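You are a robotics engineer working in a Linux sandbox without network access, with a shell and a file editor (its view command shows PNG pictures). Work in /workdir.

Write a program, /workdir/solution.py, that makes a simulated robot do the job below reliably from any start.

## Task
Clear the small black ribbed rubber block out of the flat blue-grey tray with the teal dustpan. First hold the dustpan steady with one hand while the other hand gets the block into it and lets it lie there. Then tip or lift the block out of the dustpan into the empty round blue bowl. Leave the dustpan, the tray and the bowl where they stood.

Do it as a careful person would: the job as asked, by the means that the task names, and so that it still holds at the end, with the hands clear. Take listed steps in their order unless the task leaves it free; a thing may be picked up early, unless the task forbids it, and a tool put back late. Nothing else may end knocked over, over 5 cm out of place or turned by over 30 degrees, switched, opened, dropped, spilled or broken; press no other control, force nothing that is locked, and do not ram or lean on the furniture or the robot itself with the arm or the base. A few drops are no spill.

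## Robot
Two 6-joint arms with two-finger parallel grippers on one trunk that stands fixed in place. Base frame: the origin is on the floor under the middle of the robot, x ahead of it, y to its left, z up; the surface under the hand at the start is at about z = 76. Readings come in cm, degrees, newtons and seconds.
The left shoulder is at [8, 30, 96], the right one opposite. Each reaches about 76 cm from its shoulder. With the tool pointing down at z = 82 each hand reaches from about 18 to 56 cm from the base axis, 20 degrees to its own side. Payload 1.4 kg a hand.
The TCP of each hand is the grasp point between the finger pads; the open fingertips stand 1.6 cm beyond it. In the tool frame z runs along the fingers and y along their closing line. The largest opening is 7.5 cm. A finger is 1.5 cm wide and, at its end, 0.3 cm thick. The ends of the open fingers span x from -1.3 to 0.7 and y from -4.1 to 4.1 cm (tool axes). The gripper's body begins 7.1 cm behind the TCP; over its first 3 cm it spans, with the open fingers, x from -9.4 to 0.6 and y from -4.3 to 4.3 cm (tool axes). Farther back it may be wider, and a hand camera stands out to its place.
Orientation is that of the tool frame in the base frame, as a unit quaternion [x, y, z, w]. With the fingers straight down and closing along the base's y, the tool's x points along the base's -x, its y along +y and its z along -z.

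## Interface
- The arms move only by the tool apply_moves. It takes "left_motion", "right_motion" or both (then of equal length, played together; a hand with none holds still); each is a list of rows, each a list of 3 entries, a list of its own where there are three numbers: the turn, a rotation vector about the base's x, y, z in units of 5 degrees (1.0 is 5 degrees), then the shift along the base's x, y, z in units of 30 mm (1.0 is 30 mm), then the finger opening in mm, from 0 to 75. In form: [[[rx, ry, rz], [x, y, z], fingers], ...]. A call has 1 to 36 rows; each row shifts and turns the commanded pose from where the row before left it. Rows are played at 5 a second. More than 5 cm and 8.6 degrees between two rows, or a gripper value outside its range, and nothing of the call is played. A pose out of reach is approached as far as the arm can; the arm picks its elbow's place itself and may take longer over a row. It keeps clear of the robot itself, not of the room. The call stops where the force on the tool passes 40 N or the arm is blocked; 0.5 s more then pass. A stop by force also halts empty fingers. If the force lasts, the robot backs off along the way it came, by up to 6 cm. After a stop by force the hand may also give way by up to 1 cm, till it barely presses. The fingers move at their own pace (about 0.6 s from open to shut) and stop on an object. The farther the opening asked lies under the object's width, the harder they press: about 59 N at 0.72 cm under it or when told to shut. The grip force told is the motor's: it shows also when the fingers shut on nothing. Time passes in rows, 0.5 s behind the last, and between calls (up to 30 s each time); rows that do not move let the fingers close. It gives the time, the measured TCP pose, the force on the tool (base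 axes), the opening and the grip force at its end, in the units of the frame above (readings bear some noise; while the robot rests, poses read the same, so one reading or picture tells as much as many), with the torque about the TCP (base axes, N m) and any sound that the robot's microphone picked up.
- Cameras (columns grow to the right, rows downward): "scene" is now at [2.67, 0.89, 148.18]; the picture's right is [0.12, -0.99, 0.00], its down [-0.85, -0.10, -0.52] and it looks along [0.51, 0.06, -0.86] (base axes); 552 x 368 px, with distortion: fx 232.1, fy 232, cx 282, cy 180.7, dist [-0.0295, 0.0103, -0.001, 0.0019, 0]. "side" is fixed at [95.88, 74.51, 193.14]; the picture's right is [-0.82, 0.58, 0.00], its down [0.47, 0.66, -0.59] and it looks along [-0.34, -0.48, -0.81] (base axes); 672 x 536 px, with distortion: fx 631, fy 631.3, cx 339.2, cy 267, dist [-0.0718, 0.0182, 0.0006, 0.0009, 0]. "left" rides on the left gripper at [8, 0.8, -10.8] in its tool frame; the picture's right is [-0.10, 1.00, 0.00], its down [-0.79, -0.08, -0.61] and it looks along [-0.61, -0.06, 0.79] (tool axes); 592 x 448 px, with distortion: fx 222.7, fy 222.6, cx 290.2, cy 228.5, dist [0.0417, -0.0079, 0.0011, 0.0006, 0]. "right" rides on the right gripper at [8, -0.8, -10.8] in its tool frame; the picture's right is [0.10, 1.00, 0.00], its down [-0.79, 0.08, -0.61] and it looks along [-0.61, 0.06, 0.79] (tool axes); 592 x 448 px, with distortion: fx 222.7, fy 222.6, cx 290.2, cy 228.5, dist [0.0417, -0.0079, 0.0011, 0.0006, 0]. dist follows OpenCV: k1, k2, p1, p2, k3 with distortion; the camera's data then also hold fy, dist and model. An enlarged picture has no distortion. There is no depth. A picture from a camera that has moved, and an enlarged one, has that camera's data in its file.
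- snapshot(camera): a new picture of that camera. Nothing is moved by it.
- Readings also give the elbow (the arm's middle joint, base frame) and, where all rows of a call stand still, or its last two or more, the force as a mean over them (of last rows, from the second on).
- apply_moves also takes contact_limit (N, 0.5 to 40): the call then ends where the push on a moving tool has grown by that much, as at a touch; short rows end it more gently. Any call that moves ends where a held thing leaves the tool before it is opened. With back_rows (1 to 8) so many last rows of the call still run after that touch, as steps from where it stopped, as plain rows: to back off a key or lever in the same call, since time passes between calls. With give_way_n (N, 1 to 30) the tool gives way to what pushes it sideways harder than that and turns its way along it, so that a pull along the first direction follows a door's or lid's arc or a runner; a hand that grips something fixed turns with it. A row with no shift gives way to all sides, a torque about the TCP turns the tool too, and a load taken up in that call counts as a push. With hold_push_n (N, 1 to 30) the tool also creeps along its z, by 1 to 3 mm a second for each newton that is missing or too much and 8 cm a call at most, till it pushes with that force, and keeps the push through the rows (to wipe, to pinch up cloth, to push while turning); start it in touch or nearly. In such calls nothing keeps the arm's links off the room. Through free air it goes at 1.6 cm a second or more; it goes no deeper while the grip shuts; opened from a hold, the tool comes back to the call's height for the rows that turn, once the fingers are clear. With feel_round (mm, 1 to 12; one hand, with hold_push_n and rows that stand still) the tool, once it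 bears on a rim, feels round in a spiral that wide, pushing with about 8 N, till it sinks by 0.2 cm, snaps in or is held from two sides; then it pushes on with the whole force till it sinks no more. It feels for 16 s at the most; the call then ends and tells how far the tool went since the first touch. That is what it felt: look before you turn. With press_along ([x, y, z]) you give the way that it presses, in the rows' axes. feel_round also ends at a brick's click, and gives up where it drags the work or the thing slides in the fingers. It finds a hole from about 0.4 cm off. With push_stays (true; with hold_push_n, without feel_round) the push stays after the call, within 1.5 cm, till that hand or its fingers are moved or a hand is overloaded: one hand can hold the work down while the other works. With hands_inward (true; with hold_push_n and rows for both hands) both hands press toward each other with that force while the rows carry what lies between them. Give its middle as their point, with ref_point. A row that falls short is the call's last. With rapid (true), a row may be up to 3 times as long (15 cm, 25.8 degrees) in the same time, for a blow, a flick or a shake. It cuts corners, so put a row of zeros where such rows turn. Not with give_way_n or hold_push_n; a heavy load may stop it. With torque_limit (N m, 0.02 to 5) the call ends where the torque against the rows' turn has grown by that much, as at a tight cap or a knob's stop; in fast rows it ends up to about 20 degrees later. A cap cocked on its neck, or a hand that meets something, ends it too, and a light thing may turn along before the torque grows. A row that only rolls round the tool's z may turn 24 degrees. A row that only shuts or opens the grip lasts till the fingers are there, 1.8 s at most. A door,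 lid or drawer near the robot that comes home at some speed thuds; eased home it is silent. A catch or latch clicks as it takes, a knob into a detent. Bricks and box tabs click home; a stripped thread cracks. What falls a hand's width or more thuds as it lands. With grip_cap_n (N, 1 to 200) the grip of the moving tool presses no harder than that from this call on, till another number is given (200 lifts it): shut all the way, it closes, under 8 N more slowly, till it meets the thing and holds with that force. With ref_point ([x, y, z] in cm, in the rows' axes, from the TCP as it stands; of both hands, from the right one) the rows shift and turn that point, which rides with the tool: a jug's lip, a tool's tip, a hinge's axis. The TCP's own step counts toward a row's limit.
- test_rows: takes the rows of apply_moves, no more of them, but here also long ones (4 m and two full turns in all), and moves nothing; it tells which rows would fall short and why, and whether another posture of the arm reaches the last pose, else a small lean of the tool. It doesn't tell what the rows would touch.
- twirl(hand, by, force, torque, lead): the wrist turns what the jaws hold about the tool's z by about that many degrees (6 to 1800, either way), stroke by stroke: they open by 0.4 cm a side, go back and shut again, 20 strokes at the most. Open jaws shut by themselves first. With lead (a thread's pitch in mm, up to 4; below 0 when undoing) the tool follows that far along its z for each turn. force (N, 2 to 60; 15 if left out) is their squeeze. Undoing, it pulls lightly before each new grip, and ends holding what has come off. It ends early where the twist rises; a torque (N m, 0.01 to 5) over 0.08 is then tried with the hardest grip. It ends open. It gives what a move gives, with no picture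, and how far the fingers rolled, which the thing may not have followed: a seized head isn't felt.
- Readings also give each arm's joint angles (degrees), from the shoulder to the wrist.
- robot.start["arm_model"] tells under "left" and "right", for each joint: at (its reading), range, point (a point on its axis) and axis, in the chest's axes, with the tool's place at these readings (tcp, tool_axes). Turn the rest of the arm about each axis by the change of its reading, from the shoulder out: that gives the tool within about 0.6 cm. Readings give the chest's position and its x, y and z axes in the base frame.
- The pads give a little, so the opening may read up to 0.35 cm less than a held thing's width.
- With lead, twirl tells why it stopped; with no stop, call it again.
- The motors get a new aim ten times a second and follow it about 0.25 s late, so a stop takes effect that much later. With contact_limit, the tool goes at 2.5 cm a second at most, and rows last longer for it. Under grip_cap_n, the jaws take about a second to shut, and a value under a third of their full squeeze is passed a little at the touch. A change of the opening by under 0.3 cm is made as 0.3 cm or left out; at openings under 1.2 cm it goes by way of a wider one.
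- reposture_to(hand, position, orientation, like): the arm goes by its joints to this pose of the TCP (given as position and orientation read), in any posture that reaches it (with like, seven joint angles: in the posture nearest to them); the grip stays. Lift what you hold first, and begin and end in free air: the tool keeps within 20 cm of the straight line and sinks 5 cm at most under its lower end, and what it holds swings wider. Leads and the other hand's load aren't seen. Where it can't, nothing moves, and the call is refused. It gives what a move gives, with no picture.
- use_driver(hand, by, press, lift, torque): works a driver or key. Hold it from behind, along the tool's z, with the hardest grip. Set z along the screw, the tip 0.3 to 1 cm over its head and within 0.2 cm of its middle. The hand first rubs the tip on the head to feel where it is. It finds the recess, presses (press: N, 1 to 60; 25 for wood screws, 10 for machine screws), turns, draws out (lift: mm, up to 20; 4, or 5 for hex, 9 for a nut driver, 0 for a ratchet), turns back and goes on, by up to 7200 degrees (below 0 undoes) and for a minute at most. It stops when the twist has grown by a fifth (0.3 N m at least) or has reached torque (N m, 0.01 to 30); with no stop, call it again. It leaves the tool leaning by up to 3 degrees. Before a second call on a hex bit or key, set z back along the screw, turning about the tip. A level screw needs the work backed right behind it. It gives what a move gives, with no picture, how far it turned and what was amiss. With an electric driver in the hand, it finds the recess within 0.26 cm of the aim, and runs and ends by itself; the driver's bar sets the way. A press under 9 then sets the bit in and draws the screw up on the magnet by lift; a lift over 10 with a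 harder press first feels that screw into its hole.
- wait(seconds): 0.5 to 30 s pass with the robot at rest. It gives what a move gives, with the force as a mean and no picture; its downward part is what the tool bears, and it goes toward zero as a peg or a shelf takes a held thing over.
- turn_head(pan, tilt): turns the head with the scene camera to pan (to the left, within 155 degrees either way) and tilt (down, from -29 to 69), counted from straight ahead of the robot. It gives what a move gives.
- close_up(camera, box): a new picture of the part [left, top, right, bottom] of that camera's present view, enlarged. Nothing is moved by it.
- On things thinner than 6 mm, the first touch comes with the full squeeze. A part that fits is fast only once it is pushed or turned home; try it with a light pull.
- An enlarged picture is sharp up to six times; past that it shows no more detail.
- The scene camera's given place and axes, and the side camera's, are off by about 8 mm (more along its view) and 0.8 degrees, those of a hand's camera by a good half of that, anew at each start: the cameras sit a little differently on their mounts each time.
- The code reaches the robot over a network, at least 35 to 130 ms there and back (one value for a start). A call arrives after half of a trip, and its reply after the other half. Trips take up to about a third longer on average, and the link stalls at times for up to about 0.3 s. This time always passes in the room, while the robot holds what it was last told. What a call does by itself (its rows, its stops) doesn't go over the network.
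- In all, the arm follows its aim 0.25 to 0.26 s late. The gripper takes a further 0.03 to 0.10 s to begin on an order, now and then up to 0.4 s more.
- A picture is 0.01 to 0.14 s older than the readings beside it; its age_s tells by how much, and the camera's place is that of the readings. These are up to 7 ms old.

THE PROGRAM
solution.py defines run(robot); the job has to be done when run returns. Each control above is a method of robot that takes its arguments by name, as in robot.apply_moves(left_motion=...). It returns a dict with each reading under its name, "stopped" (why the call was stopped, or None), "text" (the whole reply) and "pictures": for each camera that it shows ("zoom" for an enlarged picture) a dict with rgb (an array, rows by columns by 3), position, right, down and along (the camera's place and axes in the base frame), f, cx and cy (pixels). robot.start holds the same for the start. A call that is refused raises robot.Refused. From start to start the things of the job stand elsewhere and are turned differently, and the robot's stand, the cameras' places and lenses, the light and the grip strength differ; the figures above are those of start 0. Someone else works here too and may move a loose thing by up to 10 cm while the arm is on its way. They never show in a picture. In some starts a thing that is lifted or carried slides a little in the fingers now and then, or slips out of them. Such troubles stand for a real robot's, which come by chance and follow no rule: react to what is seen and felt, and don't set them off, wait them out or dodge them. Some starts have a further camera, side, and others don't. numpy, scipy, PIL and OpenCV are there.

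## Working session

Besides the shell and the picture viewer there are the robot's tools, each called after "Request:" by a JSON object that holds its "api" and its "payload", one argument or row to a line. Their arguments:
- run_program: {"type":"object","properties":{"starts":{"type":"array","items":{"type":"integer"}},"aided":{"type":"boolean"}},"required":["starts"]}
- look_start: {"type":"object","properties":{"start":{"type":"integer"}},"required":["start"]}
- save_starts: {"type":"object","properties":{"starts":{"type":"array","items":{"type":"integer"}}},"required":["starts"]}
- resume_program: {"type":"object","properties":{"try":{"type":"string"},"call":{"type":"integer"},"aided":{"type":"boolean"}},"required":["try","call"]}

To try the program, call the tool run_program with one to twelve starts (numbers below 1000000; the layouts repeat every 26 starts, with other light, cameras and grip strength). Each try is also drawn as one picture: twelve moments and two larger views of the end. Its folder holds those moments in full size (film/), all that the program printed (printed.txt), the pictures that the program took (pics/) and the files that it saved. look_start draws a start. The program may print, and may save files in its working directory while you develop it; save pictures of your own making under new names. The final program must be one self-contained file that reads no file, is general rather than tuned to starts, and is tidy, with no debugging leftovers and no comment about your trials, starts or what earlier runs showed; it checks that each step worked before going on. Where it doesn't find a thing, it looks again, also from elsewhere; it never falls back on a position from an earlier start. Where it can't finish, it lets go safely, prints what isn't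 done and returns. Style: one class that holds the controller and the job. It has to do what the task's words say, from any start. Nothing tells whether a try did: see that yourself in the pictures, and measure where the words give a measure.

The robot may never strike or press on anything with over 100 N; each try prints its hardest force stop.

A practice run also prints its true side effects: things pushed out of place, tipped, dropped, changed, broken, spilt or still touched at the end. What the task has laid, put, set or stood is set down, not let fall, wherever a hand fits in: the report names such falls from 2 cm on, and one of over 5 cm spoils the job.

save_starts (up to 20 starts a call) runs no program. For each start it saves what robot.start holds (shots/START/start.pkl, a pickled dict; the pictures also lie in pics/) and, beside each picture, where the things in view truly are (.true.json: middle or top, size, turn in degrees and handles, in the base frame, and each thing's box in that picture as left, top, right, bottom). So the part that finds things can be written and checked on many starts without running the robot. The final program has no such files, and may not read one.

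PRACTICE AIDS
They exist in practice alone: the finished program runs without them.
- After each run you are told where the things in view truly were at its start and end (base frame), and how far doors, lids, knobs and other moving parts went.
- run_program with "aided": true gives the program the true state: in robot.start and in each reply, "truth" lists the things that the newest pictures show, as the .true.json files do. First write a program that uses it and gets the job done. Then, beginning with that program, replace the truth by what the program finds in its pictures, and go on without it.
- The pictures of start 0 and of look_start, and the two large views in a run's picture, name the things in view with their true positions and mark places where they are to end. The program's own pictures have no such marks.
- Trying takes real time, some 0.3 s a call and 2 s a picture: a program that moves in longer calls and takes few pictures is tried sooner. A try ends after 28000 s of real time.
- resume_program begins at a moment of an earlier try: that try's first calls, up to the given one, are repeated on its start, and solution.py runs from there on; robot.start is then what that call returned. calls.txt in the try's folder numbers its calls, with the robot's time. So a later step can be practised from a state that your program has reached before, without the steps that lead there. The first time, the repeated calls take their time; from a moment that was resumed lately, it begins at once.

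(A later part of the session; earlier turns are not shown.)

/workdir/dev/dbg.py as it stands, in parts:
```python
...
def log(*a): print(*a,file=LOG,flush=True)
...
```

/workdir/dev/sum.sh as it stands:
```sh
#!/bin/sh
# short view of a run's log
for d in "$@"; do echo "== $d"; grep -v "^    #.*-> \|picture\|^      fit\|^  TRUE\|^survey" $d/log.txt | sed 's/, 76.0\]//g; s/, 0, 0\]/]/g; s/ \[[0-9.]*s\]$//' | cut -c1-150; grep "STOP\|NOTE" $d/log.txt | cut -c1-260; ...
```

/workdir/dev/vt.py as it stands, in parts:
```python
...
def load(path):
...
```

```bash
cd /workdir; grep -n "TRUE\|FAULT\|grip_cap" runs/020_start0/log.txt | cut -c1-200 | head -50; python - <<'E'
import json
for t in json.load(open('/workdir/shots/0/pics/000_scene.true.json'))['things']: print(t)
E
```

```text
1:  TRUE pan [52.2, -3.0, 79.2] 0.0 0 [76.0, 82.4]
2:  TRUE block [49.0, -25.0, 77.2] -90.0 0 [76.4, 78.0]
3:  TRUE bowl [57.6, 27.7, 80.6] 148.0 0 [76.0, 85.3]
4:  TRUE tray [55.0, -29.0, 77.1] -90.0 0 [76.0, 78.2]
5:FAULT planned [np.str_('right'), 0.51458523534299]
24:    #13 t26.8 l n3 d[0.0, 0.0, 0.0] {'grip_cap_n': 25} -> [40.51, -2.99, 81.4] off[0.0, 0.0, 0.3] F[-2.0, 1.7, 2.1] w2.21/22.8 
34:  TRUE pan [52.5, -0.1, 79.2] -1.0 0 [76.0, 82.4]
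36:  TRUE pan [52.4, 0.5, 79.2] -1.0 0 [76.0, 82.4]
56:    #30 t43.1 r n3 d[0.0, 0.0, 0.0] {'grip_cap_n': 200} -> [48.97, -25.64, 77.98] off[0.4, 0.3, 0.9] F[3.7, 0.7, 3.8] w1.8/58.6 
57:  TRUE block [49.1, -25.0, 77.3] -90.0 5 [76.4, 78.1]
58:  TRUE tray [55.3, -29.0, 77.1] -90.0 0 [76.0, 78.2]
60:  TRUE block [48.5, -24.1, 84.7] -90.0 3 [83.8, 85.5]
63:  TRUE block [51.4, -14.3, 96.5] -44.0 24 [95.2, 97.8]
65:  TRUE block [50.2, -15.8, 76.8] 1.0 0 [76.0, 77.6]
67:FAULT dropped
89:  TRUE tray [55.9, -28.8, 77.1] -91.0 0 [76.0, 78.2]
92:    #51 t73.0 r n3 d[0.0, 0.0, 0.0] {'grip_cap_n': 200} -> [49.66, -16.53, 78.25] off[1.2, -0.1, 1.4] F[-3.7, -1.9, 6.2] w2.23/59.4 
93:  TRUE block [50.3, -15.8, 76.9] -1.0 9 [76.0, 77.9]
95:  TRUE block [47.5, -16.8, 83.8] 2.0 8 [82.8, 84.8]
96:  TRUE tray [53.7, -28.7, 80.8] -88.0 18 [75.8, 85.7]
104:  TRUE pan [52.4, 0.8, 79.2] -1.0 0 [76.0, 82.4]
105:  TRUE block [28.2, -39.5, 93.5] 0.0 23 [91.4, 95.5]
106:  TRUE tray [32.8, -51.9, 89.7] -95.0 25 [80.3, 99.0]
110:  TRUE block [41.8, -24.0, 95.6] 6.0 22 [93.6, 97.6]
111:  TRUE tray [47.6, -35.9, 91.7] -89.0 25 [82.3, 101.1]
114:  TRUE block [28.0, -39.4, 93.5] 0.0 23 [91.5, 95.6]
115:  TRUE tray [32.6, -51.8, 89.7] -95.0 25 [80.2, 99.2]
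117:  TRUE block [46.7, -17.4, 84.2] 1.0 9 [83.1, 85.2]
118:  TRUE tray [52.6, -29.4, 81.0] -89.0 19 [75.8, 86.1]
120:  TRUE block [49.7, -16.5, 79.6] 0.0 9 [78.6, 80.6]
121:  TRUE tray [55.5, -29.1, 78.6] -90.0 8 [75.9, 81.4]
123:  TRUE block [49.8, -16.5, 79.1] 0.0 9 [78.0, 80.1]
125:  TRUE block [49.7, -16.4, 78.6] 0.0 10 [77.6, 79.7]
126:  TRUE tray [55.6, -29.0, 78.2] -90.0 5 [76.0, 80.4]
128:  TRUE block [49.7, -16.3, 77.9] 0.0 12 [76.8, 78.9]
129:  TRUE tray [55.6, -29.0, 77.8] -90.0 4 [76.0, 79.6]
131:  TRUE block [49.6, -16.1, 77.3] 0.0 13 [76.2, 78.4]
132:  TRUE tray [55.5, -28.8, 77.5] -89.0 2 [76.0, 79.1]
134:  TRUE block [49.6, -16.0, 77.1] 0.0 15 [76.0, 78.2]
138:  TRUE block [49.7, -16.0, 77.1] 0.0 17 [76.0, 78.1]
141:  TRUE block [49.7, -15.7, 76.8] 0.0 0 [76.0, 77.6]
142:  TRUE tray [55.5, -28.7, 77.1] -90.0 0 [76.0, 78.2]
163:    #85 t125.7 l n3 d[0.0, 0.0, 0.0] {'grip_cap_n': 25} -> [40.65, 1.54, 81.43] off[0.0, -0.3, 0.2] F[1.4, -2.0, 1.4] w2.38/21.3 
173:  TRUE pan [46.6, 2.7, 79.2] -1.0 1 [75.9, 82.6]
175:  TRUE pan [45.5, 3.1, 79.2] -1.0 1 [75.9, 82.6]
194:    #103 t148.9 r n3 d[0.0, 0.0, 0.0] {'grip_cap_n': 200} -> [49.71, -16.49, 78.16] off[0.3, 0.0, 1.0] F[2.5, 2.4, 4.1] w2.26/58.7 
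196:  TRUE block [49.2, -15.8, 83.5] 1.0 2 [82.5, 84.4]
197:  TRUE tray [54.9, -28.2, 81.3] -90.0 12 [77.2, 85.4]
200:  TRUE block [47.0, -5.8, 85.2] 0.0 24 [84.1, 86.4]
201:  TRUE tray [52.6, -17.9, 81.0] -90.0 20 [75.8, 86.3]
{'name': 'dustpan', 'centre': [52.2, -3.0, 79.2], 'size': [34.3, 24.5, 6.4], 'yaw': 0.0, 'tilt': 0, 'foot_top_z': [76.0, 82.4], 'handles': [[40.3, -3.0, 80.9]], 'box': [275, 135, 346, 208]}
{'name': 'rubber grip', 'centre': [49.0, -25.0, 77.2], 'size': [6.6, 2.1, 1.6], 'yaw': -90.0, 'tilt': 0, 'foot_top_z': [76.4, 78.0], 'box': [361, 180, 381, 188]}
{'name': 'dustpan', 'top': [56.0, -3.0, 76.5], 'size': [14.3, 20.2], 'yaw': 0.0}
{'name': 'blue wash bowl', 'centre': [57.6, 27.7, 80.6], 'size': [25.2, 24.6, 9.3], 'yaw': 148.0, 'tilt': 0, 'foot_top_z': [76.0, 85.3], 'box': [202, 112, 264, 170]}
{'name': 'grey tray', 'centre': [55.0, -29.0, 77.1], 'size': [24.0, 32.0, 2.2], 'yaw': -90.0, 'tilt': 0, 'foot_top_z': [76.0, 78.2], 'box': [349, 135, 423, 215]}
{'name': 'left bench drawer', 'centre': [54.8, 23.0, 63.3], 'handles': [[34.9, 23.0, 65.9]], 'moves': 'slides', 'axis': [-1.0, 0.0, 0.0], 'now': 0.0, 'shut_open': [0.0, 31.0], 'box': [172, 204, 310, 224]}
{'name': 'right bench drawer', 'centre': [54.8, -39.0, 63.3], 'handles': [[34.9, -39.0, 65.9]], 'moves': 'slides', 'axis': [-1.0, 0.0, 0.0], 'now': 0.0, 'shut_open': [0.0, 31.0], 'box': [322, 222, 473, 244]}
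{'name': 'sponge', 'centre': [75.0, 53.0, 77.6], 'corners': [[76.3, 47.8, 76.3], [79.3, 56.2, 76.3], [73.7, 58.2, 76.3], [70.6, 49.8, 77.7]], 'top_z': 79.2}
```

```bash
cd /workdir; python - <<'E'
import glob,re,numpy as np
for f in sorted(glob.glob('runs/*/log.txt')):
    last={}
    for l in open(f):
        m=re.match(r'  TRUE (\w+) \[(.*?)\] (\S+) (\S+)',l)
        if m:
            n=m[1]; c=np.array(eval(m[2])); y=float(m[3])
            if n in last and np.linalg.norm(c[:2]-last[n][0][:2])>3 and abs(c[2]-last[n][0][2])<0.15 and c[2]<81 and (n!='pan' or not held):
                s=''
                if n=='block' and 'tray' in last:
                    s=f"rel tray {np.round(c[:2]-last['tray'][0][:2],1)} yaw {y} tray yaw {last['tray'][1]}"
                print(f.split('/')[1],n,last[n][0],c,s)
            last[n]=(c,y)
        if 'grip_pan' in l and 'True' in l: held=True
        if 'things' in l: held=False
E
```

```text
Traceback (most recent call last):
  File "<stdin>", line 8, in <module>
NameError: name 'held' is not defined. Did you mean: 'help'?
```

```bash
cd /workdir; python - <<'E'
import glob,re,numpy as np
for f in sorted(glob.glob('runs/*/log.txt')):
    last={}; held=False
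    for l in open(f):
        m=re.match(r'  TRUE (\w+) \[(.*?)\] (\S+) (\S+)',l)
        if m:
            n=m[1]; c=np.array(eval(m[2])); y=float(m[3])
            if n in last and np.linalg.norm(c[:2]-last[n][0][:2])>3 and abs(c[2]-last[n][0][2])<0.15 and c[2]<81 and (n!='pan' or not held):
                s=''
                if n=='block' and 'tray' in last:
                    s=f"rel tray {np.round(c[:2]-last['tray'][0][:2],1)} yaw {y} tray yaw {last['tray'][1]}"
                print(f.split('/')[1],n,last[n][0],c,s)
            last[n]=(c,y)
        if 'grip_pan' in l and 'True' in l: held=True
        if 'things' in l: held=False
E
```

```text
008_start2 pan [52.2 -8.  79.2] [45.  -6.9 79.3] 
010_start2 pan [45.2 -1.7 79.2] [51.9 -6.  79.2] 
012_start3 bowl [53.4 23.6 80.6] [59.7 24.1 80.6] 
013_start17 bowl [50.6 25.  80.6] [56.5 20.2 80.6] 
014_start17 block [49.5 -7.3 77.2] [48.6 22.5 77.2] rel tray [-1.9 51.4] yaw -152.0 tray yaw -90.0
014_start21 pan [57.2 -8.  79.2] [62.6 -4.8 79.2] 
014_start21 bowl [49.9 26.3 80.6] [47.2 29.3 80.6] 
015_start12 pan [57.2 -8.  79.2] [61.8 -5.8 79.2] 
015_start4 block [56.3 -5.3 77.2] [57.8 26.  77.2] rel tray [ 2.8 55. ] yaw -104.0 tray yaw -90.0
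015_start5 bowl [50.6 29.8 80.6] [55.7 28.2 80.6] 
015_start7 bowl [53.  26.6 80.6] [46.7 27.5 80.6] 
017_start1 block [49.1 -8.9 77.2] [57.6 28.2 77.2] rel tray [ 7.3 57. ] yaw 15.0 tray yaw -90.0
017_start15 block [60.  -8.4 77.2] [53.2 -4.4 77.2] rel tray [-1.8 24.6] yaw -148.0 tray yaw -90.0
017_start17 pan [47.2 -3.  79.2] [53.  -1.6 79.2] 
017_start17 block [ 60.9 -10.2  77.2] [ 49.7 -11.1  77.2] rel tray [-1.4 17.9] yaw -177.0 tray yaw -90.0
017_start20 pan [52.2 -3.  79.2] [48.6  1.6 79.2] 
017_start23 block [52.5 -1.1 77.2] [60.  27.  77.2] rel tray [ 5. 56.] yaw -151.0 tray yaw -90.0
019_start15 block [55.8 -3.6 77.2] [57.1 25.1 77.2] rel tray [ 1.6 54.1] yaw 29.0 tray yaw -90.0
019_start17 block [53.6 -7.9 77.2] [54.3 22.9 77.2] rel tray [ 3.5 51.5] yaw -33.0 tray yaw -91.0
019_start4 bowl [56.8 26.7 80.6] [48.5 25.7 80.6] 
019_start7 pan [52.2 -3.  79.2] [57.9 -1.5 79.2] 
019_start7 pan [58.4 -1.4 79.2] [61.5 -0.6 79.2] 
020_start11 block [52.9 -1.5 77.2] [52.   4.2 77.2] rel tray [-3.8 38.1] yaw -65.0 tray yaw -90.0
020_start3 bowl [53.4 23.6 80.6] [60.5 19.1 80.6] 
```

```bash
cd /workdir; cat dev/lib.py dev/bb.py dev/vt.py; sh dev/sum.sh runs/020_start1 | sed -n 1,50p
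```

```text
import json,numpy as np,cv2
from PIL import Image
from scipy.spatial.transform import Rotation as Rot
def load(p):
    d=json.load(open(p.replace('.png','')+'.json')); 
    for k in ('position','right','down','along','dist'):
        if k in d: d[k]=np.array(d[k],float)
    d['rgb']=np.array(Image.open(p.replace('.png','')+'.png').convert('RGB')); return d
def proj(c,P,corr=None):
    R=np.array([c['right'],c['down'],c['along']]); t=c['position']
    if corr is not None: R=R@Rot.from_rotvec(corr[3:6],degrees=True).as_matrix().T; t=t+corr[:3]
    q=(np.atleast_2d(P)-t)@R.T
    x=q[:,:2]/q[:,2:]
    if 'dist' in c:
        k1,k2,p1,p2,k3=c['dist']; r2=(x**2).sum(1,keepdims=True); u,v=x[:,:1],x[:,1:]
        x=x*(1+k1*r2+k2*r2**2)+np.hstack([2*p1*u*v+p2*(r2+2*u*u),p1*(r2+2*v*v)+2*p2*u*v])
    return x*[c['f'],c.get('fy',c['f'])]+[c['cx'],c['cy']]
# block benchmark: best true candidate and best false one in every picture where the block lies still
import sys,glob,re; sys.path.insert(0,'/workdir/dev')
from vt import *
from multiprocessing import Pool
def shots():
    out=[]
    for run in sorted(glob.glob('runs/0[1-9][0-9]_*')):
        if not os.path.exists(run+'/log.txt') or run<'runs/011': continue
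        seen=set(); n=None; heads=0
        for l in open(run+'/log.txt'):
            m=re.match(r'\s+#(\d+) picture (\w+)',l)
            if m: n=int(m[1]); cam=m[2]
            m=re.match(r'refind\((\w+) block \[([-\d.]+), ([-\d.]+)',l)
            if m:
                key=(m[1],round(float(m[2])/1.5),round(float(m[3])/1.5))
                if key not in seen: seen.add(key); out.append((f'{run}/shot_{n:03d}.pkl',float(m[2]),float(m[3])))
            m=re.search(r"things.*'block': '\[([-\d.]+), ([-\d.]+)",l)
            if m and cam=='scene':
                key=('s',round(float(m[1])/3),round(float(m[2])/3))
                if key not in seen: seen.add(key); out.append((f'{run}/shot_{n:03d}.pkl',float(m[1]),float(m[2])))
    return out
def one(a):
    p,x,y=a; j,v,d=load(p); near=standing(x,y); good=[];bad=[]
    for g,patch in j.patches(v,'block'):
        if v['camera']!='scene' and apart(g,near)>12: continue
        pose,q=j.fit_block(v,g); c=bool(j.resting_place(pose))
        (good if apart(pose,near)<4.2 else bad).append((round(float(q),2),round(float(c),2),*pose[:2,3].round(1).tolist(),round(yaw_of(pose)%180)))
    k=lambda t:t[0]
    return p[5:].replace('shot_','').replace('.pkl',''),v['camera'][0],max(good,key=k,default=(0,0)),max(bad,key=k,default=(0,0))
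if __name__=='__main__':
    with Pool(2) as P: r=P.map(one,shots())
    pickle.dump(r,open('/tmp/bb.pkl','wb'))
    k=lambda t:t[0]
    print(len(r),'worst true:'); [print(' ',*x[:3]) for x in sorted(r,key=lambda x:k(x[2]))[:14]]
    print('best false:'); [print(' ',*x[:2],x[3],'true',x[2][:2]) for x in sorted(r,key=lambda x:-k(x[3]))[:8]]
import sys,pickle,os
sys.path.insert(0,'/workdir/dev')
from main import *
class R: pass
_start={}
def load(path):
    d=pickle.load(open(path,'rb')); run=os.path.dirname(path); s=int(run.split('start')[-1])
    r=R(); r.start=dict(d['state']); r.start['arm_model']=d['arm_model']
    import json
    from PIL import Image
    pics={}
    for c in ('scene','left','right'):
        m=json.load(open(f'{run}/pics/000_{c}.json')); p={k:(np.array(v) if isinstance(v,list) else v) for k,v in m.items()}
        p['rgb']=np.array(Image.open(f'{run}/pics/000_{c}.png').convert('RGB')); pics[c]=p
    r.start['pictures']=pics
    j=DustpanJob(r); j.things=d.get('things',{})
    v=j.prepare(d['args']['camera'],d['pic'])
    return j,v,d
def overlay(j,v,name,pose=None):
    im=v['rgb'].copy(); 
    def edge(m,c):
        cs=cv2.findContours(m.astype(np.uint8),cv2.RETR_LIST,cv2.CHAIN_APPROX_NONE)[0]; cv2.drawContours(im,cs,-1,c,1)
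    edge(v['open'],(255,255,0)); edge(v['masks'][name][len(v['masks'][name])//2-(name=='block')]&v['open'],(255,0,0))
    if pose is not None: edge(j.draw(v,j.silhouettes[name],pose)>0,(0,255,0))
    return im
if __name__=='__main__':
    name=sys.argv[1]; ims=[]
    for p in sys.argv[2:]:
        j,v,d=load(p); pose=j.find(v,name)
        print(p,None if pose is None else (pose[:3,3].round(1),round(yaw_of(pose))), d['truth'].get(name,{}).get('centre'))
        ims.append(cv2.resize(overlay(j,v,name,pose),(592,448)))
    while len(ims)%2: ims.append(ims[0]*0)
    cv2.imwrite('/tmp/o.png',np.vstack([np.hstack(ims[i:i+2]) for i in range(0,len(ims),2)])[...,::-1])
== runs/020_start1
FAULT planned [np.str_('right'), 0.8384775994837416]
  things {'pan': '[46.9, -3.7@[0]', 'bowl': '[54.0, 26.6@[120]', 'tray': '[49.2, -30.4@[0]', 'block': '[43.3, -26.2@[90]'}
plan_pan() = (G(c2.3 [34.9, -3.7, 80.8] y-0 p-15 r4) [0.0, 0.0, 0.0] [6.0, -5.0, 1.3] 120)
refind(left pan [46.9, -3.7@[0]) = [48.2, -1.9, 75.9]@[-1, 0, 2]
refind(left pan [48.2, -1.9, 75.9]@[-1, 0, 2]) = [48.2, -2.0, 75.8]@[-1, 1, 3]
refind(left pan [48.2, -2.0, 75.8]@[-1, 1, 3]) = [48.2, -2.2, 75.8]@[-1, 1, 3]
grip_pan(G(c2.3 [34.9, -3.7, 80.8] y-0 p-15 r4)) = True
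unmoved((bowl tray)) = True
slide_pan([0.0, 0.0, 0.0]) = True
plan_take(right (pan . [120, 110, 130, 300, 290, 310] 8.00)) = (G(c3.1 [43.3, -26.2, 77.3] y270 p10 r0) 4.60)
refind(right block [43.3, -26.2@[90]) = [44.1, -24.1, 75.8]@[90]
refind(right block [44.1, -24.1, 75.8]@[90]) = [44.0, -24.3, 75.8]@[91]
touch_down(right [44.0, -24.1, 78.0]@[91, -10, 180]) = True
plan_lay G(c3.2 [52.9, -8.7, 77.3] y290 p10 r8)
FAULT dropped
lay_block(right (pan . [120, 110, 130, 300, 290, 310] 8.00)) = False
  things {'tray': '[49.5, -30.0@[180]', 'block': '[56.5, -9.7@[136]'}
  things {'pan': '[46.9, -3.7@[-1]', 'bowl': '[54.0, 26.6@[106]', 'tray': '[49.5, -30.0@[180]', 'block': '[56.7, -11.6@[134]'}
plan_take(left (bowl . . 13.00)) = (G(c15.0 [56.7, -11.6, 77.3] y314 p-45 r-4) 4.60)
refind(left block [56.7, -11.6@[134]) = [57.2, -10.1, 75.7]@[142]
refind(left block [57.2, -10.1, 75.7]@[142]) = None
  things {'pan': '[46.9, -3.7@[-1]', 'bowl': '[54.0, 26.6@[120]', 'block': '[56.7, -11.6@[134]'}
plan_take(left (bowl . . 13.00)) = (G(c16.9 [56.7, -11.6, 77.3] y314 p-45 r-4) 4.60)
refind(left block [56.7, -11.6@[134]) = [57.4, -10.3, 75.7]@[142]
refind(left block [57.4, -10.3, 75.7]@[142]) = None
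  things {'pan': '[46.9, -3.7@[-1]', 'bowl': '[54.0, 26.6@[120]', 'block': '[56.7, -11.6@[134]'}
plan_take(left (bowl . . 13.00)) = (G(c18.9 [56.7, -11.6, 77.3] y314 p-45 r-4) 4.60)
refind(left block [56.7, -11.6@[134]) = [57.0, -9.9, 75.9]@[143]
refind(left block [57.0, -9.9, 75.9]@[143]) = None
  things {'pan': '[46.9, -3.6@[-1]', 'bowl': '[53.9, 26.6@[106]', 'block': '[56.7, -11.6@[134]'}
plan_take(left (bowl . . 13.00)) = (G(c21.0 [56.7, -11.6, 77.3] y314 p-45 r-4) 4.60)
refind(left block [56.7, -11.6@[134]) = [57.2, -10.1, 75.7]@[143]
refind(left block [57.2, -10.1, 75.7]@[143]) = None
  things {'pan': '[46.9, -3.7@[-1]', 'bowl': '[54.0, 26.6@[120]', 'block': '[56.7, -11.6@[133]'}
plan_take(left (bowl . . 13.00)) = (G(c22.7 [56.7, -11.6, 77.3] y313 p-45 r-4) 4.60)
refind(left block [56.7, -11.6@[133]) = [57.3, -10.3, 75.6]@[142]
refind(left block [57.3, -10.3, 75.6]@[142]) = None
  things {'pan': '[46.9, -3.7@[-1]', 'bowl': '[54.0, 26.6@[119]', 'block': '[56.7, -11.6@[135]'}
plan_take(left (bowl . . 13.00)) = (G(c25.6 [56.7, -11.6, 77.3] y315 p-45 r-4) 4.60)
refind(left block [56.7, -11.6@[135]) = [56.9, -9.8, 75.9]@[143]
refind(left block [56.9, -9.8, 75.9]@[143]) = None
  things {'pan': '[46.9, -3.6@[-1]', 'bowl': '[53.9, 26.6@[16]', 'block': '[56.7, -11.6@[134]'}
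  things {'pan': '[46.9, -3.6@[-1]', 'bowl': '[53.9, 26.6@[116]', 'tray': '[49.5, -30.0@[180]', 'block': '[56.7, -11.6@[134]'}
plan_pan() = (G(c3.8 [38.0, -3.5, 80.5] y-1 p-30 r-8) [0.0, 0.0, 0.0] [3.0, 2.5, 1.3] 100)
refind(left pan [46.9, -3.6@[-1]) = [48.1, -2.0, 75.6]@[-1, 2, 2]
refind(left pan [48.1, -2.0, 75.6]@[-1, 2, 2]) = [48.1, -2.0, 75.5]@[-1, 2, 2]
refind(left pan [48.1, -2.0, 75.5]@[-1, 2, 2]) = [48.1, -2.2, 75.6]@[-1, 2, 3]
grip_pan(G(c3.8 [38.0, -3.5, 80.5] y-1 p-30 r-8)) = True
unmoved((bowl tray)) = True
```

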